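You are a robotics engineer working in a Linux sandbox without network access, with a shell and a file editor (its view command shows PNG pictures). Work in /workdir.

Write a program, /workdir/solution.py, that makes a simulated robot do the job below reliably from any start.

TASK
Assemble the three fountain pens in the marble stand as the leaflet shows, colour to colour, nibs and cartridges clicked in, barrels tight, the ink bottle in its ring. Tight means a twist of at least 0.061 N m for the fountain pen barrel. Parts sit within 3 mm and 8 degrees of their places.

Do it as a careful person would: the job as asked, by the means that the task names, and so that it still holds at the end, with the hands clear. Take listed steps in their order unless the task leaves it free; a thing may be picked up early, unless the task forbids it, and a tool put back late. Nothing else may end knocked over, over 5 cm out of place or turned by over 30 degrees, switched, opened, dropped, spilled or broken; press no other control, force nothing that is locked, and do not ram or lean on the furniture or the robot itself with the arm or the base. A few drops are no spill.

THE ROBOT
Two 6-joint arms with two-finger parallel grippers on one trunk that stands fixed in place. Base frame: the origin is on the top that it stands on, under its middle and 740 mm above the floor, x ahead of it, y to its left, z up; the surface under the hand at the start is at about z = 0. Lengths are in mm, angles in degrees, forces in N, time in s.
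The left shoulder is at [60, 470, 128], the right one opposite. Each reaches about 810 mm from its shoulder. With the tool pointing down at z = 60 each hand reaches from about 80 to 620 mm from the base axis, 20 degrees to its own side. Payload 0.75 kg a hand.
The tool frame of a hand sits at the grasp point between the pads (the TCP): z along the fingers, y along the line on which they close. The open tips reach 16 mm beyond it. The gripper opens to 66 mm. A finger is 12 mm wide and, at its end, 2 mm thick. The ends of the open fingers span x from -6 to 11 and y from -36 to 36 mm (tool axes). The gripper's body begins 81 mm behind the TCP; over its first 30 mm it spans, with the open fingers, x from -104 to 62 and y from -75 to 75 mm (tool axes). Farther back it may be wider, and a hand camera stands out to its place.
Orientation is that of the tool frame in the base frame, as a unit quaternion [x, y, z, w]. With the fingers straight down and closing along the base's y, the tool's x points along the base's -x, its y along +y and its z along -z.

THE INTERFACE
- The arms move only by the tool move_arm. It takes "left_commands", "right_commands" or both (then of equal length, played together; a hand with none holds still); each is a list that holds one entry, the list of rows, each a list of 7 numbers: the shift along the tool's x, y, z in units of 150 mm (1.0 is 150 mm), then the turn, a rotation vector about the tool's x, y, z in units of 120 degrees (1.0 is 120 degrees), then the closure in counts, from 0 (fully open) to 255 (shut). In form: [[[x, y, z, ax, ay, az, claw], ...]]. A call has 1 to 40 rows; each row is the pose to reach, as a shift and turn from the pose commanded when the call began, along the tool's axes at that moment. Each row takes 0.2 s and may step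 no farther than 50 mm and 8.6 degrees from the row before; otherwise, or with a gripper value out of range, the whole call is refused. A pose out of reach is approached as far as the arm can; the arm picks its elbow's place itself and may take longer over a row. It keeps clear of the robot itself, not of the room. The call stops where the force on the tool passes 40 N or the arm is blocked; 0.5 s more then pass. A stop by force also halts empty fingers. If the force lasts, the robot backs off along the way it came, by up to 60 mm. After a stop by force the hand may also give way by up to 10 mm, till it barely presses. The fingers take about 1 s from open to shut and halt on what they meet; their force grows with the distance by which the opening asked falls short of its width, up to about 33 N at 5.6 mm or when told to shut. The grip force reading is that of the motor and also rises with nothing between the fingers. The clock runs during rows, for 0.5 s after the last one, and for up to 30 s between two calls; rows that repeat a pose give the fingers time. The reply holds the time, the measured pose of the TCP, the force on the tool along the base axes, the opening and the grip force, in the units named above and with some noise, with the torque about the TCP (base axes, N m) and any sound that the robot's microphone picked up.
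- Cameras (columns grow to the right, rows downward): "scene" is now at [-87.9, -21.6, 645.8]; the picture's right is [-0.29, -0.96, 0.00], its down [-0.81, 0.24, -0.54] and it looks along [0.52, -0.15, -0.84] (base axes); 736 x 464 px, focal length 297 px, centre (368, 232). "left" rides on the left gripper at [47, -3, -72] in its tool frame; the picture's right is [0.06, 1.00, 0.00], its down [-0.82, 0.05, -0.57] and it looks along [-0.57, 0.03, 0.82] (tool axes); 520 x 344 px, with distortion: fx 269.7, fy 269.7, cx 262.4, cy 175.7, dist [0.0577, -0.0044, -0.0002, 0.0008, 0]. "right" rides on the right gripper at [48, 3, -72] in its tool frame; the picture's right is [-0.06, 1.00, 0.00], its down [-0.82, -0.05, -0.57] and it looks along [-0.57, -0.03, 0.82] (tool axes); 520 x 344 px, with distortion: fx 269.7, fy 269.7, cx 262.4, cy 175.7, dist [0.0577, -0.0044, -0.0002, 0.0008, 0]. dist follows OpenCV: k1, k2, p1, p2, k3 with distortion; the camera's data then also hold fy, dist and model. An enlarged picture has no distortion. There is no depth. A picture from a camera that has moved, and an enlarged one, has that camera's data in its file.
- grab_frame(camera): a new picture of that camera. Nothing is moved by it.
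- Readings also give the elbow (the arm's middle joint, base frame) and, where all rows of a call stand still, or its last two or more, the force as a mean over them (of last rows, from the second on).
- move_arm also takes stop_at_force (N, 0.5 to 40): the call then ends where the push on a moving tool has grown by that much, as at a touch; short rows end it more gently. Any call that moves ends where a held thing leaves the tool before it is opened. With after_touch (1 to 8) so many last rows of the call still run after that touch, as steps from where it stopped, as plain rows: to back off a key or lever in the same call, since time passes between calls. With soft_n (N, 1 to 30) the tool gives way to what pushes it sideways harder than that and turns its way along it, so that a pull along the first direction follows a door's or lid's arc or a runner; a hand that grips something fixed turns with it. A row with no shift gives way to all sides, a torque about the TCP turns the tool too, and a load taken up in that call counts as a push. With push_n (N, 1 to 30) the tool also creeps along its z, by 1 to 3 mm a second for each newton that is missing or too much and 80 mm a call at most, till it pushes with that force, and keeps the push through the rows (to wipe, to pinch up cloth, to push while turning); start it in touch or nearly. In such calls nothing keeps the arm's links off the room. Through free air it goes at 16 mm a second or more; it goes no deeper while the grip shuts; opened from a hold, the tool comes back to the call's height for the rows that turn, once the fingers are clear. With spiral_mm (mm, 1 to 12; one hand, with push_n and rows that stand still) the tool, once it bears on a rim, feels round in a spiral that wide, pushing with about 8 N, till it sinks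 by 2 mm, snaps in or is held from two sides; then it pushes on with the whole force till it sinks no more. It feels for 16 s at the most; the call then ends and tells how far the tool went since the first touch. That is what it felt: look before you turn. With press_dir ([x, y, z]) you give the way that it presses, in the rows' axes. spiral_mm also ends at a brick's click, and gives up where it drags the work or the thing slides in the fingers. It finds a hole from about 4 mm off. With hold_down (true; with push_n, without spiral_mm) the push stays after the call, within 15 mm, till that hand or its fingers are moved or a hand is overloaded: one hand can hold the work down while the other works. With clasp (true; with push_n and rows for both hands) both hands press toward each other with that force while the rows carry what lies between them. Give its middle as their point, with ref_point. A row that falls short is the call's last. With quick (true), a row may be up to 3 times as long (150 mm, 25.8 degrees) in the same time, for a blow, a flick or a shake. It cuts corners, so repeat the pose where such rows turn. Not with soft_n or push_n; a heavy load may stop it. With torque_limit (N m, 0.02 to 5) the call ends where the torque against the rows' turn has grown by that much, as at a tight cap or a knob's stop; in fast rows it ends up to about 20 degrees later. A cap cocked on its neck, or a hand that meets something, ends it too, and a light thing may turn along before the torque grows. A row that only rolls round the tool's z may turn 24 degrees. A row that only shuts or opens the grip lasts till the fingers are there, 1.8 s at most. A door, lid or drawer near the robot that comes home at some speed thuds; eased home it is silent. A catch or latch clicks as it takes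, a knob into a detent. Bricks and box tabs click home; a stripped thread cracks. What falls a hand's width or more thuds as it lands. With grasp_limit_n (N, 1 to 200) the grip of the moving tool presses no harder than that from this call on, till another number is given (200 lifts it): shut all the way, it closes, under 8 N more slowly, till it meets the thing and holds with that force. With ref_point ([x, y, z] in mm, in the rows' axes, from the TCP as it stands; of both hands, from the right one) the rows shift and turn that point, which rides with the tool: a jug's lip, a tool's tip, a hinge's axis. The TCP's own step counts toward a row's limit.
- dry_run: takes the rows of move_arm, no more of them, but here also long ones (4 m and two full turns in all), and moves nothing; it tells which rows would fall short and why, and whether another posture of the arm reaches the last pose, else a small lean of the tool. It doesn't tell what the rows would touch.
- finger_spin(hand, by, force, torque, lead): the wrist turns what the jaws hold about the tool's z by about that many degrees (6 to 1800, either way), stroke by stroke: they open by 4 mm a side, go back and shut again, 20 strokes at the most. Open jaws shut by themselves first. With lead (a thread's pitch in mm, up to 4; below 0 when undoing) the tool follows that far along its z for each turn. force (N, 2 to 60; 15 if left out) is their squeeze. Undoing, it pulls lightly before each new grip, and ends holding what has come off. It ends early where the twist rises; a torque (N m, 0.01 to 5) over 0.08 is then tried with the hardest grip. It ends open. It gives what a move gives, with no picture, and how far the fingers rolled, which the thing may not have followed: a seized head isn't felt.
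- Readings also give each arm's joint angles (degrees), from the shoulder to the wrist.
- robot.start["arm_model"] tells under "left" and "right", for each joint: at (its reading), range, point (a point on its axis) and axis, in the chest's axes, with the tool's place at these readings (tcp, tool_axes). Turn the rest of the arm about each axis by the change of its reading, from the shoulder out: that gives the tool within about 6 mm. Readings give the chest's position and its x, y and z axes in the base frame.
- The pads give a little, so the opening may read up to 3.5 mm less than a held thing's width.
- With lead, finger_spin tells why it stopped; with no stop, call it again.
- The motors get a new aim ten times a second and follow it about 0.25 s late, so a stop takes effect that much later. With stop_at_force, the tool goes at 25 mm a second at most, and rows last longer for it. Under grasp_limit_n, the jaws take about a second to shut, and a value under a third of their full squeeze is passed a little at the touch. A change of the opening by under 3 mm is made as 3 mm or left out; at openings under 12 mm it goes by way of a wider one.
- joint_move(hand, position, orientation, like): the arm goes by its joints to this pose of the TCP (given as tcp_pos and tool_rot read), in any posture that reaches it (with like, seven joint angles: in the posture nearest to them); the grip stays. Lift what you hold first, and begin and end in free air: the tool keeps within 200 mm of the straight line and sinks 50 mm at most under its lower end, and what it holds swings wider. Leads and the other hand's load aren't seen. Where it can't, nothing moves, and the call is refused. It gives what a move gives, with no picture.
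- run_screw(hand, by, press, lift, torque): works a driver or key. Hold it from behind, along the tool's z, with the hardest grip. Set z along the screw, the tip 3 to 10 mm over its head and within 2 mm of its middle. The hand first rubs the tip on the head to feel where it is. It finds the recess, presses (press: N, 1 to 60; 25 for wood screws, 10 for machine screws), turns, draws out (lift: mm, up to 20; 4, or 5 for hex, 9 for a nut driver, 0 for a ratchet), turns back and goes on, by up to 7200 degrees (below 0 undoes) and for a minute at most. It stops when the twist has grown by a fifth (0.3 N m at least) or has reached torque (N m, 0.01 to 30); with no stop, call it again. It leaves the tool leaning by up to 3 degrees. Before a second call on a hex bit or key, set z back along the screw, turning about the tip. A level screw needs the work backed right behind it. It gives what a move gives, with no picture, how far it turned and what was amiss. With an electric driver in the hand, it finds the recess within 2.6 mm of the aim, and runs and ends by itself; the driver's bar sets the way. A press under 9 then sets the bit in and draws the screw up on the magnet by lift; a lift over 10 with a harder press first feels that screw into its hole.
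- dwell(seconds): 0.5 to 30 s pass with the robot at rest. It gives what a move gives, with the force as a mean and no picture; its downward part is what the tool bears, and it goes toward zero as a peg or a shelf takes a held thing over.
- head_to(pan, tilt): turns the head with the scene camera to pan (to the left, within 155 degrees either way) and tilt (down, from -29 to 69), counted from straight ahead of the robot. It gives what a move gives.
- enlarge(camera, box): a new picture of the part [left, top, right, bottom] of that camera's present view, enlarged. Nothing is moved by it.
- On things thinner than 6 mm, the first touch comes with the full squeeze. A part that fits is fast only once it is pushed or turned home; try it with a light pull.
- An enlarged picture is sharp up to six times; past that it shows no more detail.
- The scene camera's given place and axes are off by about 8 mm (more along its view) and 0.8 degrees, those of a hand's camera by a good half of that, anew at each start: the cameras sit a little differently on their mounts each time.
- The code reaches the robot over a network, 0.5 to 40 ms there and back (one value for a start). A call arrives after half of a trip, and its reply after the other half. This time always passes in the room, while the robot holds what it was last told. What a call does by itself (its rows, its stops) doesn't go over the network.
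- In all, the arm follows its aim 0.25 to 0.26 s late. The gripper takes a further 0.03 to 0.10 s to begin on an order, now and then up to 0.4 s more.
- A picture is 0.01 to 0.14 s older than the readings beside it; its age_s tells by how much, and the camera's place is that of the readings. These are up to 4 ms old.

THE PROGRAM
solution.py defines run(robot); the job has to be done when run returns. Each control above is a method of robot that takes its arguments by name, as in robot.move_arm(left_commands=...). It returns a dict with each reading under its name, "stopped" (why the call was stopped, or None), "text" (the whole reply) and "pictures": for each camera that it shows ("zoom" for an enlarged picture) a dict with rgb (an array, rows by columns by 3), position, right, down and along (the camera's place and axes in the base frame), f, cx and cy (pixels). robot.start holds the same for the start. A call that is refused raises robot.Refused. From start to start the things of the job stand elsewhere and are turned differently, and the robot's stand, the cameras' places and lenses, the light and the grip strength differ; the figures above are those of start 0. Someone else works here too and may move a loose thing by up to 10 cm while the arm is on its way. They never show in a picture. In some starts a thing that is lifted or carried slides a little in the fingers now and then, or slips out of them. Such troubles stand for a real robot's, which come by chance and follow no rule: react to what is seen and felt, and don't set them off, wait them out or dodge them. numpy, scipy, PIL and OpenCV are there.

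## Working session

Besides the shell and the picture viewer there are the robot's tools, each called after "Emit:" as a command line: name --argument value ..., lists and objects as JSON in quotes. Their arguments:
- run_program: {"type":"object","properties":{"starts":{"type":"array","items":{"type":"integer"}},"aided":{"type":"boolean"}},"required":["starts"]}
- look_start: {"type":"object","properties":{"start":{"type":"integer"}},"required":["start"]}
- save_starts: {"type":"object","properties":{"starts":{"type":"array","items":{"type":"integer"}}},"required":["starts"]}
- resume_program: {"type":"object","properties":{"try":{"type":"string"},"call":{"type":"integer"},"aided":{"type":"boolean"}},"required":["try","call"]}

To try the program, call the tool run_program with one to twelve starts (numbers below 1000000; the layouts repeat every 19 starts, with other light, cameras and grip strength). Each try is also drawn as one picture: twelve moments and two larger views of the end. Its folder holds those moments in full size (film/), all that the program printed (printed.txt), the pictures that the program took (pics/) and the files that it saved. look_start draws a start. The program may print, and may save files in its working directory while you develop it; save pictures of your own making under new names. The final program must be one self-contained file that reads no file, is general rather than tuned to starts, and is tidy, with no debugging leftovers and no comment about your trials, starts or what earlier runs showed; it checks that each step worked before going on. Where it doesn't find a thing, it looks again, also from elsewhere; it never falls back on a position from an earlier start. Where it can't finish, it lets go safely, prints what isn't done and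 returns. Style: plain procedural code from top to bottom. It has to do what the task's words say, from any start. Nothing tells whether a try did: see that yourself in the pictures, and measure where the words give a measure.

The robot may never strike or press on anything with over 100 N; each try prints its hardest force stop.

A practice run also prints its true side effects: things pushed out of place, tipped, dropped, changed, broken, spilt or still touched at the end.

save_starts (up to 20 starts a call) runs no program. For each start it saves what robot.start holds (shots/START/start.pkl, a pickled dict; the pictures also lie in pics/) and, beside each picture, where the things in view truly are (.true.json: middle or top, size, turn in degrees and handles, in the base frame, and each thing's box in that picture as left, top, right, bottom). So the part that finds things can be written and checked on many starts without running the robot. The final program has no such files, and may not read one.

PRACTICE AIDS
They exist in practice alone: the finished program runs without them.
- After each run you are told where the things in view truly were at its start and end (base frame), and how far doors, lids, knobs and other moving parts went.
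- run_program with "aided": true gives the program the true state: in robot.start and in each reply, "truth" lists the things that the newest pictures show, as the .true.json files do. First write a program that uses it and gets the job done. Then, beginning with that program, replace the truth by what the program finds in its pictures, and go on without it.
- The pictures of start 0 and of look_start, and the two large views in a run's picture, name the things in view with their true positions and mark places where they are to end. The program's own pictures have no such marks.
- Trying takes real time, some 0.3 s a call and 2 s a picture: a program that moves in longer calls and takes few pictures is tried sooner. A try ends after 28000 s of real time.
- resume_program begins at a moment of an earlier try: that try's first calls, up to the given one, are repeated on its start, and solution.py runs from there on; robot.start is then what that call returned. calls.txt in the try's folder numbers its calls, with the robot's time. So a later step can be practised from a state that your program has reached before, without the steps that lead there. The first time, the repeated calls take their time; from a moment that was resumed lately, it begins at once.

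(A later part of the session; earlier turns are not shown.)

```bash
cd /workdir && cat src/d_arm.py src/e_look.py src/f_plan.py
```

```text
# ---------------------------------------------------------------- the arms
# The readings come from the motors. An arm's 'error' holds what truly has to be added
# to its six joints and to its shoulder's place.

UPPER_ARM, UPPER_ARM_BEND, FOREARM, HAND = 305.85, 11.227, 300.0, 199.7
JOINT_RANGE = np.array([[-165, -95, 12, -160, 14, -168], [165, 66, 170, 160, 121, 168]])
STIFFNESS = np.array([43, 265, 227, 10, 37, 10.4])  # N m per radian


def new_arm(name, start):
    side = 1 if name == 'left' else -1
    arm = {'name': name, 'side': side, 'shoulder': np.array([60.0, 470.0 * side, 128.0]), 'claw': 0, 'load': None,
           'error': np.zeros(9), 'ready': False}
    arm['aim'] = read_pose(start, arm)
    arm['mount'] = arm['stated_mount'] = inv(arm['aim']) @ camera_of(start['pictures'][name])
    return arm


def links(arm, q):
    """Elbow, wrist and tool pose at these joint angles."""
    base = shift(*arm['shoulder']) @ turn(z=q[0])
    elbow = base @ turn(y=q[1] + UPPER_ARM_BEND) @ shift(z=UPPER_ARM)
    wrist = elbow @ turn(y=q[2] - UPPER_ARM_BEND) @ shift(z=FOREARM)
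    return elbow[:3, 3], wrist[:3, 3], wrist @ turn(z=q[3]) @ turn(y=q[4]) @ turn(z=q[5]) @ shift(z=HAND)


def joints(arm, pose):
    """Joint angles for a tool pose; beyond reach, those of the stretched arm."""
    x, y, z = pose[:3, 3] - HAND * pose[:3, 2] - arm['shoulder']
    span = np.sqrt(x * x + y * y + z * z)
    heading, slope = np.degrees(np.arctan2([y, np.hypot(x, y)], [x, z]))
    excess = UPPER_ARM ** 2 - FOREARM ** 2
    raised, lowered = np.degrees(np.arccos(np.clip([(span ** 2 + excess) / (2 * UPPER_ARM * span), (span ** 2 - excess) / (2 * FOREARM * span)], -1, 1)))
    m = (turn(z=heading) @ turn(y=slope + lowered))[:3, :3].T @ pose[:3, :3]
    wrist = np.degrees([np.arctan2(m[1, 2], m[0, 2]), np.arccos(np.clip(m[2, 2], -1, 1)), np.arctan2(m[2, 1], -m[2, 0])])
    return np.r_[heading, slope - raised - UPPER_ARM_BEND, raised + lowered + UPPER_ARM_BEND, wrist]


def true_pose(arm, q, error):
    return shift(*error[6:]) @ links(arm, q + error[:6])[2]


def joints_for(arm, pose):
    """The joint readings at which the tool truly has a pose."""
    return joints(arm, shift(*-arm['error'][6:]) @ pose) - arm['error'][:6]


def reserve(arm, pose):
    """How many degrees a pose leaves to the nearest joint limit; below zero it is out of reach."""
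    q = joints_for(arm, pose)
    return min((q - JOINT_RANGE[0]).min(), (JOINT_RANGE[1] - q).min(), q[2] - UPPER_ARM_BEND - 14)


def read_pose(readings, arm):
    pose = shift(*readings[arm['name'] + '_tcp_pos'])
    pose[:3, :3] = Rotation.from_quat(readings[arm['name'] + '_tool_rot']).as_matrix()
    return pose


def present_joints(cell, arm):
    return joints(arm, read_pose(cell['now'], arm))


def tool_pose(cell, arm):
    return true_pose(arm, present_joints(cell, arm), arm['error'])


def opening(cell, arm):
    return cell['now'][arm['name'] + '_width']


def holds(cell, arm):
    return opening(cell, arm) > 0.45 * arm['load']['width']


def command(cell, control, **arguments):
    cell['now'] = getattr(cell['robot'], control)(**arguments)
    cell['snaps'] += any(line.startswith('heard') and 'snap' in line for line in cell['now']['text'].splitlines())
    return cell['now']


def play(cell, arm, aims, **options):
    """Sends the tool through these commanded poses."""
    while aims:
        rows = [to_twist(inv(arm['aim']) @ aim) / [150, 150, 150, 120, 120, 120] for aim in aims[:40]]
        count = next((k for k, row in enumerate(rows) if norm(row[3:]) > 1.4), len(rows))
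        reply = command(cell, 'move_arm', **{arm['name'] + '_commands': [[[*map(float, row), arm['claw']] for row in rows[:count]]]}, **options)
        if reply['stopped']:
            arm['aim'] = read_pose(reply, arm)
            raise Setback(f"the {arm['name']} arm stopped: {reply['stopped']}")
        arm['aim'], aims = aims[count - 1], aims[count:]
        if arm['load'] and not holds(cell, arm):
            raise Setback('it left the fingers')


def straight(start, end, stride):
    way = to_twist(inv(start) @ end)
    count = int(max(norm(way[:3]) / stride, norm(way[3:]) / 6)) + 1
    return [start @ from_twist(way * k / count) for k in range(1, count + 1)]


def friction_band(arm, q):
    """The least and the greatest lead of the command over each joint that leave it at rest."""
    _, wrist, tool = links(arm, q)
    reach = norm(((wrist + tool[:3, 3]) / 2 - arm['shoulder'])[:2])
    return np.array([[-0.08, 0.35 - 0.0045 * reach, -0.75, -0.1, -0.15, -0.1], [0.08, 0.38 - 0.0016 * reach, -0.2, 0.1, 0.1, 0.15]])


def follow(cell, arm, path, **options):
    """Takes the tool through true poses, leading each joint by what its friction and load hold back."""
    q = present_joints(cell, arm)
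    lead, aims = joints(arm, arm['aim']) - q, [arm['aim']]
    for k, pose in enumerate(path):
        goal = joints_for(arm, pose)
        low, high = friction_band(arm, goal)
        edge = np.where(goal > q, high, low)
        short = (edge - lead) * (goal - q) > 0
        lead = lead + (edge - lead) * np.where(short, ramp(np.abs(goal - q), 0.02, 0.12), 0.4)
        for aim in [q + lead] * (k == 0 and len(path) > 1) + [goal + lead]:
            aims += straight(aims[-1], links(arm, aim)[2], 45)
        q = goal
    play(cell, arm, aims[1:], **options)


def move(cell, arm, pose, stride=10, **options):
    follow(cell, arm, straight(tool_pose(cell, arm), pose, stride), **options)


def relax(cell, arm):
    """Takes off whatever the arm presses or pulls with, and leaves it where it is."""
    q = present_joints(cell, arm)
    play(cell, arm, straight(arm['aim'], links(arm, q + friction_band(arm, q).mean(0))[2], 10))


def press(cell, arm, pose, point, force):
    """Holds the tool at a true pose while one of its points pushes with a force, given in N along the base axes."""
    q = joints_for(arm, pose)
    levers = np.array([apply(links(arm, q + e)[2], point) - apply(links(arm, q - e)[2], point) for e in np.eye(6)]) / np.radians(2000)
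    give = np.degrees(levers @ force / STIFFNESS)
    low, high = friction_band(arm, q)
    lead = give + low + (high - low) * ramp(give, -0.1, 0.1)
    play(cell, arm, straight(arm['aim'], links(arm, q + lead)[2], 3))


def lack(cell, arm, pose, point=(0, 0, 0)):
    """How far a point of the tool still is from where a tool pose would have it, along the base axes."""
    return apply(pose, point) - apply(tool_pose(cell, arm), point)


def creep(cell, arm, end, way, point=(0, 0, 0)):
    """Goes straight to a pose in small steps, from a way (a vector) short of it, and aims off by what a point of the tool
    has missed so far. Ends early where the tool is held up. Gives the distance that is left."""
    trim, along = np.zeros(3), unit(way)
    for share in np.linspace(1, 0, int(norm(way) / 3.2) + 2)[1:]:
        pose = shift(*-share * way) @ end
        move(cell, arm, shift(*trim) @ pose, 2)
        miss = lack(cell, arm, pose, point)
        trim = np.clip(trim + 0.5 * miss, -3, 3)
        if miss @ along > 5.5:
            break
    return lack(cell, arm, end, point) @ along


def set_jaws(cell, arm, width, **options):
    arm['claw'] = int(np.clip(255 * (1 - width / 66), 0, 255))
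    play(cell, arm, [arm['aim']], **options)
    return opening(cell, arm)


def jump(cell, arm, aim):
    """Goes to a commanded pose by the joints, which also makes the commanded pose known again."""
    like = np.insert(joints(arm, aim) * [-arm['side'], 1, 1, -arm['side'], 1, -arm['side']], 2, 0)
    command(cell, 'joint_move', hand=arm['name'], position=aim[:3, 3].tolist(),
            orientation=Rotation.from_matrix(aim[:3, :3]).as_quat().tolist(), like=like.tolist())
    arm['aim'] = aim


# ---------------------------------------------------------------- looking with the hands

HAND_F, HAND_CENTRE, HAND_SIZE = 272.0, np.array([262.4, 175.7]), np.array([520.0, 344.0])


def zoom_on(cell, camera, low, high, size):
    """An enlarged picture that holds the box from low to high, at most six times enlarged."""
    part = size * np.clip(((high - low) / size).max(), 1 / 6, 1)
    corner = np.clip((low + high - part) / 2, 0, size - part)
    return prepare(cell['robot'].enlarge(camera=camera, box=[*map(float, corner), *map(float, corner + part)])['pictures']['zoom'], cell['cast'][camera])


def hand_picture(cell, arm, points, margin):
    """A picture of these points in the camera's frame, with a margin in mm around them."""
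    depth = np.maximum(points[:, 2:], 30)
    where, margin = points[:, :2] / depth * HAND_F + HAND_CENTRE, margin / depth * HAND_F
    low, high = np.clip((where - margin).min(0), 0, HAND_SIZE), np.clip((where + margin).max(0), 0, HAND_SIZE)
    return zoom_on(cell, arm['name'], low, high, HAND_SIZE)


def find_mount(cell, arm):
    """Finds where the camera sits on the hand from how the fingers look at several openings."""
    views = []
    for width in (66, 40, 18):
        shape = finger_shape(set_jaws(cell, arm, width))
        for points in (shape['edges'][:, :3], shape['edges'][shape['edges'][:, 2] > 0, :3]):
            views.append((hand_picture(cell, arm, apply(inv(arm['mount']), points), 8), shape, NOTHING))
    expected = inv(arm['stated_mount'])
    lever = twist_map(arm['stated_mount'])
    spread = lever @ np.diag(np.array([4, 4, 10, 0.5, 0.5, 0.5]) ** 2) @ lever.T
    result = fit(views, expected, spread, expected, ((8, False), (6, False), (4, False)) + STAGES)
    arm['mount'] = inv(result['pose'])


def twist_map(pose):
    """Takes a small twist in a pose's own frame to the frame that the pose is given in."""
    rotation = pose[:3, :3]
    return np.block([[rotation, np.radians(np.cross(pose[:3, 3], rotation.T).T)], [np.zeros((3, 3)), rotation]])


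def in_the_way(cell, arm, tool, but):
    """Triangles, in the camera's frame, of the fingers and of the things near its view."""
    found = [apply(inv(arm['mount']), finger_shape(opening(cell, arm) - 1.5)['triangles'])]
    for thing in cell['things']:
        if thing is not but and thing['shape'] and thing['pose'] is not None:
            pose = inv(arm['mount']) @ (thing['grip'] if thing is arm['load'] else inv(tool) @ thing['pose'])
            if pose[2, 3] > 20 and norm(pose[:3, 3]) < 400:
                found.append(apply(pose, thing['shape']['triangles']))
    return np.vstack(found)


def best_fit(picture, shape, expected, spread, blockers, reach, size):
    """The best of the fits from several starts, and from further ones while none fits well."""
    by_colour = tuple((mm, False) for mm in (8, 5) if mm < size / 20) + STAGES
    turns = [turn(z=yaw) for yaw in ((-22, -7, 8, 23) if spread[5, 5] > 15 ** 2 else (0,))]
    further = [from_twist(sign * column) for column in np.linalg.cholesky(spread).T[2:] for sign in (-1.3, 1.3)] * int(size < 150)
    best = {'match': -1}
    for k, (offset, by_edges) in enumerate(list(product(turns, (False, True))) + list(product(further, [True]))):
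        if k < 2 * len(turns) or best['match'] < 0.72:
            start = slide_onto(picture, shape, expected @ offset, blockers, reach, by_edges)[0]
            result = fit([(picture, shape, blockers)], expected, spread, start, SHARP_STAGES if by_edges else by_colour)
            best = max(best, result, key=lambda entry: entry['match'])
    return best


def measure(cell, arm, shape, expected, spread, blockers):
    """Fits a shape in the hand camera's frame, enlarging further while that helps."""
    points = outline(shape, expected, NOTHING)['point']
    if len(points) < 10:
        return {'match': 0}
    lever = twist_map(inv(shift(*points.mean(0))))[:3]
    doubt = 2.5 * np.sqrt(np.linalg.eigvalsh(lever @ spread @ lever.T)[-1]) + 1
    picture = hand_picture(cell, arm, apply(expected, points), doubt)
    size = np.ptp(points, axis=0).max()
    result = best_fit(picture, shape, expected, spread, blockers, doubt * picture['f'] / max(apply(expected, points.mean(0))[2], 30), size)
    if doubt > 0.3 * size and picture['f'] < 4 * HAND_F:
        picture = hand_picture(cell, arm, apply(result['pose'], points), 4)
        result = fit([(picture, shape, blockers)], expected, spread, result['pose'], SHARP_STAGES)
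    if not colours_agree(picture, shape, result['pose'], blockers):
        return {'match': 0}
    return {**result, 'joints': joints(arm, picture['pose'] @ inv(arm['stated_mount']))}


def look(cell, arm, thing, doubt):
    """Measures a thing that is not in the hand. doubt is how far it may be off, along and about its own axes."""
    tool = tool_pose(cell, arm)
    expected = inv(tool @ arm['mount']) @ thing['pose']
    result = measure(cell, arm, above(thing['shape'], thing['sunk']), expected, np.diag(np.square(doubt)), in_the_way(cell, arm, tool, thing))
    if result['match'] < 0.45:
        cell['missing'] = thing
        raise Setback(f'the {name_of(thing)} is not where it was')
    put_thing(cell, thing, true_pose(arm, result['joints'], arm['error']) @ arm['mount'] @ result['pose'])
    return result


def look_at_load(cell, arm, doubt):
    """Measures how the held part sits in the fingers. doubt is along and about the tool's axes."""
    part = arm['load']
    blockers = apply(inv(arm['mount']), finger_shape(opening(cell, arm) - 1.5)['triangles'])
    lever = twist_map(inv(shift(z=-10) @ part['grip']))
    result = measure(cell, arm, part['shape'], inv(arm['mount']) @ part['grip'], lever @ np.diag(np.square(doubt)) @ lever.T, blockers)
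    if result['match'] < 0.45:
        raise Setback('it does not sit in the fingers as it did')
    part['grip'] = arm['mount'] @ result['pose']


# ---------------------------------------------------------------- room to move
# A solid is a box or a rod: the inverse of its middle's pose, its half sizes, and whether it is round.

def box(pose, low, high):
    low, high = np.array(low, float), np.array(high, float)
    return inv(pose @ shift(*(low + high) / 2)), (high - low) / 2, False


def rod(pose, radius, low, high):
    return inv(pose @ shift(z=(low + high) / 2)), np.array([radius, (high - low) / 2]), True


# The table, the wall at its right end, the head's mast and the arms' bases.
FURNITURE = [box(np.eye(4), (-900, -1500, -100), (1500, 1500, 0)), box(np.eye(4), (-900, -1500, 0), (1500, -605, 1000)),
             rod(np.eye(4), 50, 0, 30), rod(turn(y=-19), 36, 0, 650),
             rod(shift(60, 470), 120, 0, 25), rod(shift(60, -470), 120, 0, 25), rod(shift(60, 470), 85, 0, 150), rod(shift(60, -470), 85, 0, 150)]


def solids_of(thing):
    pose, kind = thing['pose'], thing['kind']
    if kind == 'stand':
        sockets = [rod(pose @ shift(*place), 13.5, 0, 48) for place in SOCKETS.values()]
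        return [box(pose, (-118, -42, 0), (118, 42, SLAB_TOP)), rod(pose @ shift(*RING), 26, 0, 32), *sockets]
    if kind == 'leaflet':
        return [box(pose @ turn(y=24), (-12, -218, 0), (120, 218, 302))]
    if kind == 'holder':
        return [box(pose, (-50, -72, 0), (51, 72, 32)), box(pose, (-50, -72, 0), (-8, 72, thing['length']))]
    return [rod(pose, thing['radius'], 0, thing['length'])]


def obstacles(cell, *but):
    things = [thing for thing in cell['things'] if thing['pose'] is not None and thing['grip'] is None and not any(thing is other for other in but)]
    unseen = [box(np.eye(4), (430, -900, 0), (900, 900, 270)), box(np.eye(4), (0, -900, 0), (900, 900, 100))]
    return FURNITURE + unseen * (not things) + [solid for thing in things for solid in solids_of(thing)]


def gaps(points, solids):
    """Each point's distance from the nearest solid."""
    least = np.full(points.shape[:-1], np.inf)
    for to_local, half, is_round in solids:
        local = np.abs(apply(to_local, points))
        beyond = (np.stack([np.hypot(local[..., 0], local[..., 1]), local[..., 2]], -1) if is_round else local) - half
        least = np.minimum(least, norm(np.maximum(beyond, 0), axis=-1) + np.minimum(beyond.max(-1), 0))
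    return least


def hand_balls(width, load=None):
    """Balls (x, y, z, radius) that cover the hand and its load."""
    balls = [(x, y, z, 6) for x in np.linspace(-104, 62, 13) for y in np.linspace(-75, 75, 12) for z in (-81, -111)
             if z == -81 or x in (-104, 62) or abs(y) == 75]
    balls += [(47, 0, -76, 22), (0, 0, -140, 60), (0, 0, -200, 50)]
    for z in (16, 10, 3, -5, -14, -24, -36, -50, -65):
        a, b, c, d = finger_section(z)
        balls += [(x, side * (width / 2 + y), z, 0) for x in (a, (a + b) / 2, b) for y in (c, d) for side in (-1, 1)]
    if load:
        radius = load['radius']
        balls += [(*apply(load['grip'], (0, 0, z)), radius) for z in np.linspace(radius, load['length'] - radius, 6)]
    return np.array(balls)


def clearance(arm, poses, balls, solids):
    """The gap that each ball, the forearm and the back of the upper arm leave at each pose."""
    points = []
    for pose in poses:
        q = joints_for(arm, pose)
        elbow, wrist, _ = links(arm, q)
        back = apply(shift(*arm['shoulder']) @ turn(z=q[0]) @ turn(y=q[1]), [(-22, -52, 315), (-22, 52, 315)])
        points.append(np.vstack([apply(pose, balls[:, :3]), np.linspace(wrist, elbow, 7)[1:5], back]))
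    return gaps(np.array(points), solids) - np.r_[balls[:, 3], [45] * 4, 0, 0]


def burden(arm, poses, balls, solids):
    """How awkward poses are, by how near they come to the joints' limits and to things. The fingertips need the least room."""
    room = min(reserve(arm, pose) for pose in poses)
    if room < 2:
        return np.inf
    gap = (clearance(arm, poses, balls, solids) * np.r_[1 + 5 * ramp(balls[:, 2], -40, 16), [1] * 6]).min()
    return 3 * ramp(room, 22, 2) ** 2 + 6 * ramp(gap, 25, 2) ** 2 if gap > 2 else np.inf


def joint_path(arm, corners):
    path = []
    for a, b in zip(corners, corners[1:]):
        count = int((np.abs(b - a) / [3.5, 3, 3.5, 5, 5, 5.5]).max()) + 1
        path += [true_pose(arm, a + (b - a) * k / count, arm['error']) for k in range(1, count + 1)]
    return path


def travel(cell, arm, goal):
    """Takes the tool to a pose by its joints, raising the arm on the way as far as it takes to keep clear."""
    start = tool_pose(cell, arm)
    balls, solids = hand_balls(opening(cell, arm), arm['load']), obstacles(cell)
    ends = clearance(arm, [start, goal], balls, solids).min(1)
    best = None
    for up, down in sorted(product((0, 35, 80, 140), repeat=2), key=sum):
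        corners = [joints_for(arm, pose) for pose in (start, shift(z=up) @ start, shift(z=down) @ goal, goal)]
        path = joint_path(arm, np.clip(corners, JOINT_RANGE[0] + [0, 0, 12, 0, 0, 0], JOINT_RANGE[1]))
        places = np.array(path)[:, :3, 3]
        wanted = np.min([end + 0.25 * norm(places - pose[:3, 3], axis=1) for end, pose in zip(ends, (start, goal))], axis=0)
        high = places[:, 2] - np.min([pose[2, 3] + 0.3 * norm((places - pose[:3, 3])[:, :2], axis=1) for pose in (start, goal)], axis=0).clip(0, 170)
        spare = min((clearance(arm, path, balls, solids).min(1) - np.minimum(wanted, 35)).min() + 4, 0.2 * high.min() + 3)
        if best is None or spare > best[0] + 1:
            best = spare, path
        if spare > 0:
            break
    follow(cell, arm, best[1])


def pointing_down(place, yaw, tilt=0):
    return shift(*place) @ turn(z=yaw) @ turn(y=180 + tilt)


def park(cell, arm):
    """Takes the hand up and back to beside its own base."""
    home = pointing_down((230, 470 * arm['side'], 330), 0)
    if norm(tool_pose(cell, arm)[:3, 3] - home[:3, 3]) > 50:
        travel(cell, arm, home)
        jump(cell, arm, links(arm, joints_for(arm, home))[2])
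```

```bash
cd /workdir && cat src/g_find.py src/h_hands.py src/i_ready.py
```

```text
# ---------------------------------------------------------------- finding things from afar

def table_picture(cell, pan=0, tilt=66):
    """One sharp picture of the work area from the head, put together from four enlarged ones."""
    for arm in cell['arms']:
        park(cell, arm)
    command(cell, 'head_to', pan=pan, tilt=tilt)
    whole = cell['robot'].start['pictures']['scene']
    x, y = whole['cx'], whole['cy']
    height, width = np.array(whole['rgb'].shape[:2]) * min(whole['f'] / 1000, 0.48)
    rows = [[cell['robot'].enlarge(camera='scene', box=[float(v) for v in (left, top, left + width, top + height)])['pictures']['zoom']
             for left in (x - width, x)] for top in (y - height, y)]
    return prepare({**rows[0][0], 'rgb': np.vstack([np.hstack([shot['rgb'] for shot in row]) for row in rows])}, cell['cast']['scene'])


def on_plane(picture, where, height):
    """The point at a height that a pixel shows."""
    ray = picture['pose'][:3, :3] @ np.r_[(where - picture['centre']) / picture['f'], 1]
    return picture['pose'][:3, 3] + ray * (height - picture['pose'][2, 3]) / ray[2]


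def distinct(found, apart):
    """Sorts (score, pose, ...) with the best first, and leaves out what lies near a better one."""
    found = sorted(found, key=lambda entry: -entry[0])
    return [a for k, a in enumerate(found) if all(norm(a[1][:3, 3] - b[1][:3, 3]) > apart for b in found[:k])]


def flat_places(picture, height, inside, outside, yaws):
    """Where a flat pattern with bare table around it lies at a height, as (score, pose), the best first."""
    grid = np.moveaxis(np.mgrid[-100:660:4, -540:540:4, height:height + 1], 0, -1)[:, :, 0]
    covered = sample(picture['maps'][[RED, BLUE, YELLOW, WHITE]].max(0), pixels(picture, apply(inv(picture['pose']), grid)))
    covered[gaps(grid * [1, 1, 0] + [0, 0, 20], FURNITURE[1:]) < 25] = 0
    around = np.moveaxis(np.mgrid[-260:261:4, -260:261:4, 0:1], 0, -1)[:, :, 0]
    found = []
    for yaw in yaws:
        x, y, _ = np.moveaxis(apply(turn(z=-yaw), around), -1, 0)
        plus, minus = inside(x, y), outside(x, y)
        score = cv2.filter2D(covered, -1, (plus / plus.sum() - 1.5 * minus / minus.sum()).astype(np.float32), borderType=cv2.BORDER_REPLICATE)
        place = grid[np.unravel_index(score.argmax(), score.shape)]
        found.append((score.max(), shift(*place[:2]) @ turn(z=yaw)))
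    return distinct(found, 60)


def find_leaflet(picture):
    """The leaflet leans back from a straight lower edge; the hands have to keep off it."""
    def sheet(x, y):
        return (x > 0) & (x < 24) & (np.abs(y) < 210)

    def beside(x, y):
        return (x > -24) & (x < np.where(np.abs(y) > 214, 24, 0)) & (np.abs(y) < 255)

    score, pose = flat_places(picture, 0, sheet, beside, range(-45, 46, 2))[0]
    return pose if score > 0.4 else None


def find_stand(cell, picture):
    """Finds the stand, and takes out of the picture as much of the camera's error as the stand tells."""
    stand = cell['stand']

    def slab(x, y):
        return (np.abs(x) < 114) & (np.abs(y) < 38)

    def beside(x, y):
        return (np.abs(x) < 140) & (np.abs(y) < 64) & ((np.abs(x) > 126) | (np.abs(y) > 50))

    results = []
    for (_, pose), flip in product(flat_places(picture, 14, slab, beside, range(0, 180, 4))[:3], (0, 180)):
        expected = inv(picture['pose']) @ pose @ turn(z=flip)
        start = slide_onto(picture, stand['shape'], expected, NOTHING, 20)[0]
        spread = np.diag(np.square([15, 15, 15, 1, 1, 4.0]))
        results.append(fit([(picture, stand['shape'], NOTHING)], expected, spread, start, ((8, False), (5, False), (3, False), (2, False), (1, True))))
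    best = max(results, key=lambda result: result['match'])
    if best['match'] < 0.5:
        return False
    pose = picture['pose'] @ best['pose']
    ray = pose[:3, 3] - picture['pose'][:3, 3]
    correction = -ray * pose[2, 3] / ray[2]
    place = pose[:3, 3] + correction
    if stand['pose'] is not None and norm(place - stand['pose'][:3, 3]) < 8:
        correction += stand['pose'][:3, 3] - place
    picture['pose'] = shift(*correction) @ picture['pose']
    put_thing(cell, stand, upright(shift(*correction) @ pose, 0))
    return True


def sightings(picture, part, postures, solids):
    """Where a part may be in one of these postures, each a pose over the origin and a hidden depth. Gives (score, pose, depth)."""
    likeness = cv2.blur(picture['maps'][part['colour']], (4, 4))
    tiles = cv2.dilate(likeness, np.ones((20, 20), np.uint8))[10::20, 10::20] > 0.6
    eye, to_camera, found = picture['pose'][:3, 3], inv(picture['pose']), []

    def is_hidden(points):
        return (gaps(points[:, None] + unit(eye - points)[:, None] * np.arange(0, 400, 4)[:, None], solids).min(1) < 0).mean() > 0.5

    for seed in np.argwhere(tiles)[:, ::-1] * 20 + 10:
        if is_hidden(on_plane(picture, seed, 0)[None] + [0, 0, 1]) and is_hidden(on_plane(picture, seed, 60)[None]):
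            continue
        for posture, sunk in postures:
            axis = np.array([(0, 0, z) for z in np.linspace(sunk + 2, part['length'] - 2, 3)])
            middle = apply(posture, axis[1])
            pose = shift(*on_plane(picture, seed, middle[2]) - middle) @ posture
            seen, score = slide_onto(picture, above(part['shape'], sunk), to_camera @ pose, NOTHING, 18)
            pose = shift(*on_plane(picture, pixels(picture, apply(seen, axis[1])), middle[2]) - middle) @ posture
            if score > 0.2 and not is_hidden(apply(pose, axis)):
                found.append((score, pose, sunk))
    checked = []
    for score, pose, sunk in distinct(found, 10)[:5]:
        view, spread = (picture, above(part['shape'], sunk), NOTHING), np.diag(np.square([3, 3, 3, 2, 2, 20.0]))
        result = fit([view], to_camera @ pose, spread, to_camera @ pose, ((2, False), (1, False), (1, True)))
        checked.append((score + result['match'], pose, sunk))
    return distinct(checked, 10)


def find_together(cell, picture, parts, spans):
    """The poses of upright parts that stand these distances apart, as they do in a holder."""
    solids = obstacles(cell, *parts, *[part['on'] for part in parts])
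    best = 0, None
    for choice in product(*[sightings(picture, part, [(shift(z=part['home'][0]), part['home'][1])], solids) for part in parts]):
        poses = [entry[1] for entry in choice]
        misfits = np.abs(np.subtract(spans_of(poses), spans))
        best = max(best, (sum(entry[0] - 0.7 for entry in choice) - misfits.sum() / 20, poses), key=lambda entry: entry[0])
    return best[1]


def spans_of(poses):
    return sorted(norm(a[:2, 3] - b[:2, 3]) for a, b in combinations(poses, 2))


def add_holder(cell, picture, row, height):
    """A holder has two rows of three holes; its parts stand in one, and the other is darker than the table."""
    places = np.array([part['pose'][:3, 3] for part in row]) * [1, 1, 0]
    along = np.linalg.svd(places - places.mean(0))[2][0]
    poses = [shift(*places.mean(0)) @ turn(z=heading_of(along) + side) @ shift(x=29) for side in (-90, 90)]
    holes = [pixels(picture, apply(inv(picture['pose']) @ pose, [(30, y, 32) for y in (-45, 0, 45)])) for pose in poses]
    darkest = cv2.erode(picture['rgb'].min(2), np.ones((9, 9), np.uint8))
    holder = new_thing('holder', length=height, pose=poses[sample(darkest, np.array(holes)).max(1).argmin()])
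    cell['things'].append(holder)
    return holder


def survey(cell, picture):
    """Looks for everything whose place is not known yet."""
    if not find_stand(cell, picture):
        return
    if cell['leaflet']['pose'] is None:
        cell['leaflet']['pose'] = find_leaflet(picture)
    for kind, height in (('barrel', 32), ('cartridge', 32), ('nib', 54)):
        row = [part for part in cell['parts'] if part['kind'] == kind]
        if all(part['pose'] is None for part in row):
            holders = [thing for thing in cell['things'] if thing['kind'] == 'holder' and thing['length'] == height]
            poses = find_together(cell, picture, [{**part, 'on': holders[0] if holders else None} for part in row], (45, 45, 90))
            for part, pose in zip(row, poses or []):
                part['pose'] = pose
            if poses:
                holder = holders[0] if holders else add_holder(cell, picture, row, height)
                for part in row:
                    part['on'] = holder
    for part in cell['parts']:
        if part['kind'] in ('cap', 'bottle') and part['pose'] is None:
            part['pose'] = (find_together(cell, picture, [part], ()) or [None])[0]


# ---------------------------------------------------------------- choosing a hand and a grasp

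TILTS = (0, -15, -30, -42, -54, 15, 30)


def grasp_pose(part, around, tilt):
    """Where the tool takes a part: turned around its axis and tilted from it, the fingertips off the table."""
    pose = part['pose'] @ turn(z=around) @ shift(z=part['hold']) @ turn(y=180 + tilt) @ shift(-3, 0, -10)
    return shift(z=max(0, 1 - apply(pose, [(-1.2, 0, 16), (8.7, 0, 16)])[:, 2].min())) @ pose


def ways_around(part, tilt):
    """The sides from which the fingers can take a part: any or a cap's flats if it stands, from above if it lies."""
    if lean_of(part['pose']) > 30:
        return [heading_of(part['pose'][2, :2]) + (180 if tilt < 0 else 0)]
    return range(30, 360, 60) if part['kind'] == 'cap' else range(0, 360, 15)


def seat_of(cell, part):
    """The pose in which a part is to end, but for its turn."""
    if part['kind'] in ('cap', 'bottle'):
        return cell['stand']['pose'] @ shift(*SOCKETS.get(part['colour'], RING), part['seat'][0])
    return cell['pens'][part['colour']]['pose'] @ shift(z=part['seat'][0] - PARTS['cap']['seat'][0])


def pick_burden(arm, part, grasp, solids):
    if reserve(arm, shift(z=part['sunk'] + 12) @ grasp) < 2:
        return np.inf
    return burden(arm, [grasp, grasp @ shift(z=-50)], hand_balls(part['width'] + 18), solids)


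def best_turn(arm, part, grip, seat, solids):
    """The turn about the seat's axis at which a part is easiest to put in, and how awkward that is."""
    balls, options = hand_balls(part['width'] + 12), []
    for yaw in range(0, 360, 60 if part['kind'] == 'cap' else 15):
        tool = seat @ turn(z=yaw) @ inv(grip)
        options.append((burden(arm, [tool, shift(z=part['entry'] + 15) @ tool, tool @ shift(z=-30)], balls, solids), yaw))
    return min(options)


def choose_grasp(cell, part, seats, arms=None):
    """The hand, side and tilt with which a part is easiest to take and to put at one of the seats, and that seat."""
    solids, best = obstacles(cell, part), (np.inf, None)
    for tilt, arm in product(TILTS, arms or cell['arms']):
        cost = abs(tilt) / 15 + (tilt > 0) + 0.5 * (arm is not cell['arm'])
        if cost < best[0]:
            picking, around = min((pick_burden(arm, part, grasp_pose(part, around, tilt), solids), around) for around in ways_around(part, tilt))
            grip = inv(grasp_pose(part, around, tilt)) @ part['pose']
            for seat in seats if cost + picking < best[0] else []:
                total = cost + picking + best_turn(arm, part, grip, seat, solids)[0]
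                best = min(best, (total, (arm, around, tilt, seat)), key=lambda entry: entry[0])
    return best


# ---------------------------------------------------------------- getting a hand ready

def stand_views(cell, arm):
    """Four poses, as unlike each other as the arm allows, from which its camera sees the stand."""
    stand, balls, solids = cell['stand']['pose'], hand_balls(66), obstacles(cell)
    heading, views = heading_of(stand[:3, 3] - arm['shoulder']), []
    for distance, tilts in ((125, (5, -20)), (125, (-35,)), (190, (-20, -35)), (260, (-35, -45))):
        if len(views) < 10:
            poses = [pointing_down(apply(stand, (x, 0, SLAB_TOP)), heading + yaw, tilt) @ shift(30, 0, -distance)
                     for x, yaw, tilt in product((-45, 0, 45), (-70, -35, 0, 35, 70), tilts)]
            views += [pose for pose in poses if reserve(arm, pose) > 6 and clearance(arm, [pose], balls, solids).min() > 35]
    if len(views) < 4:
        raise Setback(f"the {arm['name']} hand cannot get a view of the stand")
    best = [min(views, key=lambda pose: np.abs(joints(arm, pose)[3::2]).sum())]
    while len(best) < 4:
        best.append(max(views, key=lambda pose: min(norm(to_twist(inv(other) @ pose)) for other in best)))
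    return best


def calibrate(cell, arm):
    """Finds the arm's error: with it, all views show the stand flat on the table and where it was seen before."""
    stand, sights = cell['stand'], []
    first, doubt = upright(stand['pose'], 0), (14, 14, 9, 3, 3, 4)
    scatter = np.diag(np.square([0.4, 0.4, 0.5, 0.25, 0.2, 0.2]))

    def misses(unknown):
        found = [unknown / [1, 1, 1, 2.5, 2.5, 2.5, 10, 10, 3, 2]]
        for sight in sights:
            seen = true_pose(arm, sight['joints'], unknown[:9]) @ arm['mount'] @ sight['pose']
            found.append(np.linalg.solve(np.linalg.cholesky(sight['spread'] + scatter), to_twist(inv(first @ turn(z=unknown[9])) @ seen)))
        return np.concatenate(found)

    set_jaws(cell, arm, 66)
    for view in stand_views(cell, arm):
        travel(cell, arm, view)
        sights.append(look(cell, arm, stand, doubt))
        solution = least_squares(misses, np.zeros(10))
        arm['error'], doubt = solution.x[:9], (6, 6, 4, 2, 2, 2)
        put_thing(cell, stand, first @ turn(z=solution.x[9]))
    if np.abs(solution.fun[10:]).max() > 6:
        raise Setback('the views of the stand disagree')


def make_ready(cell, arm):
    """Clears the other arm away. Before an arm's first work, measures its camera and its joints."""
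    for other in cell['arms']:
        if other is not arm or not arm['ready']:
            cell['arm'] = other
            park(cell, other)
    cell['arm'] = arm
    if not arm['ready']:
        find_mount(cell, arm)
        calibrate(cell, arm)
        arm['ready'] = True
```

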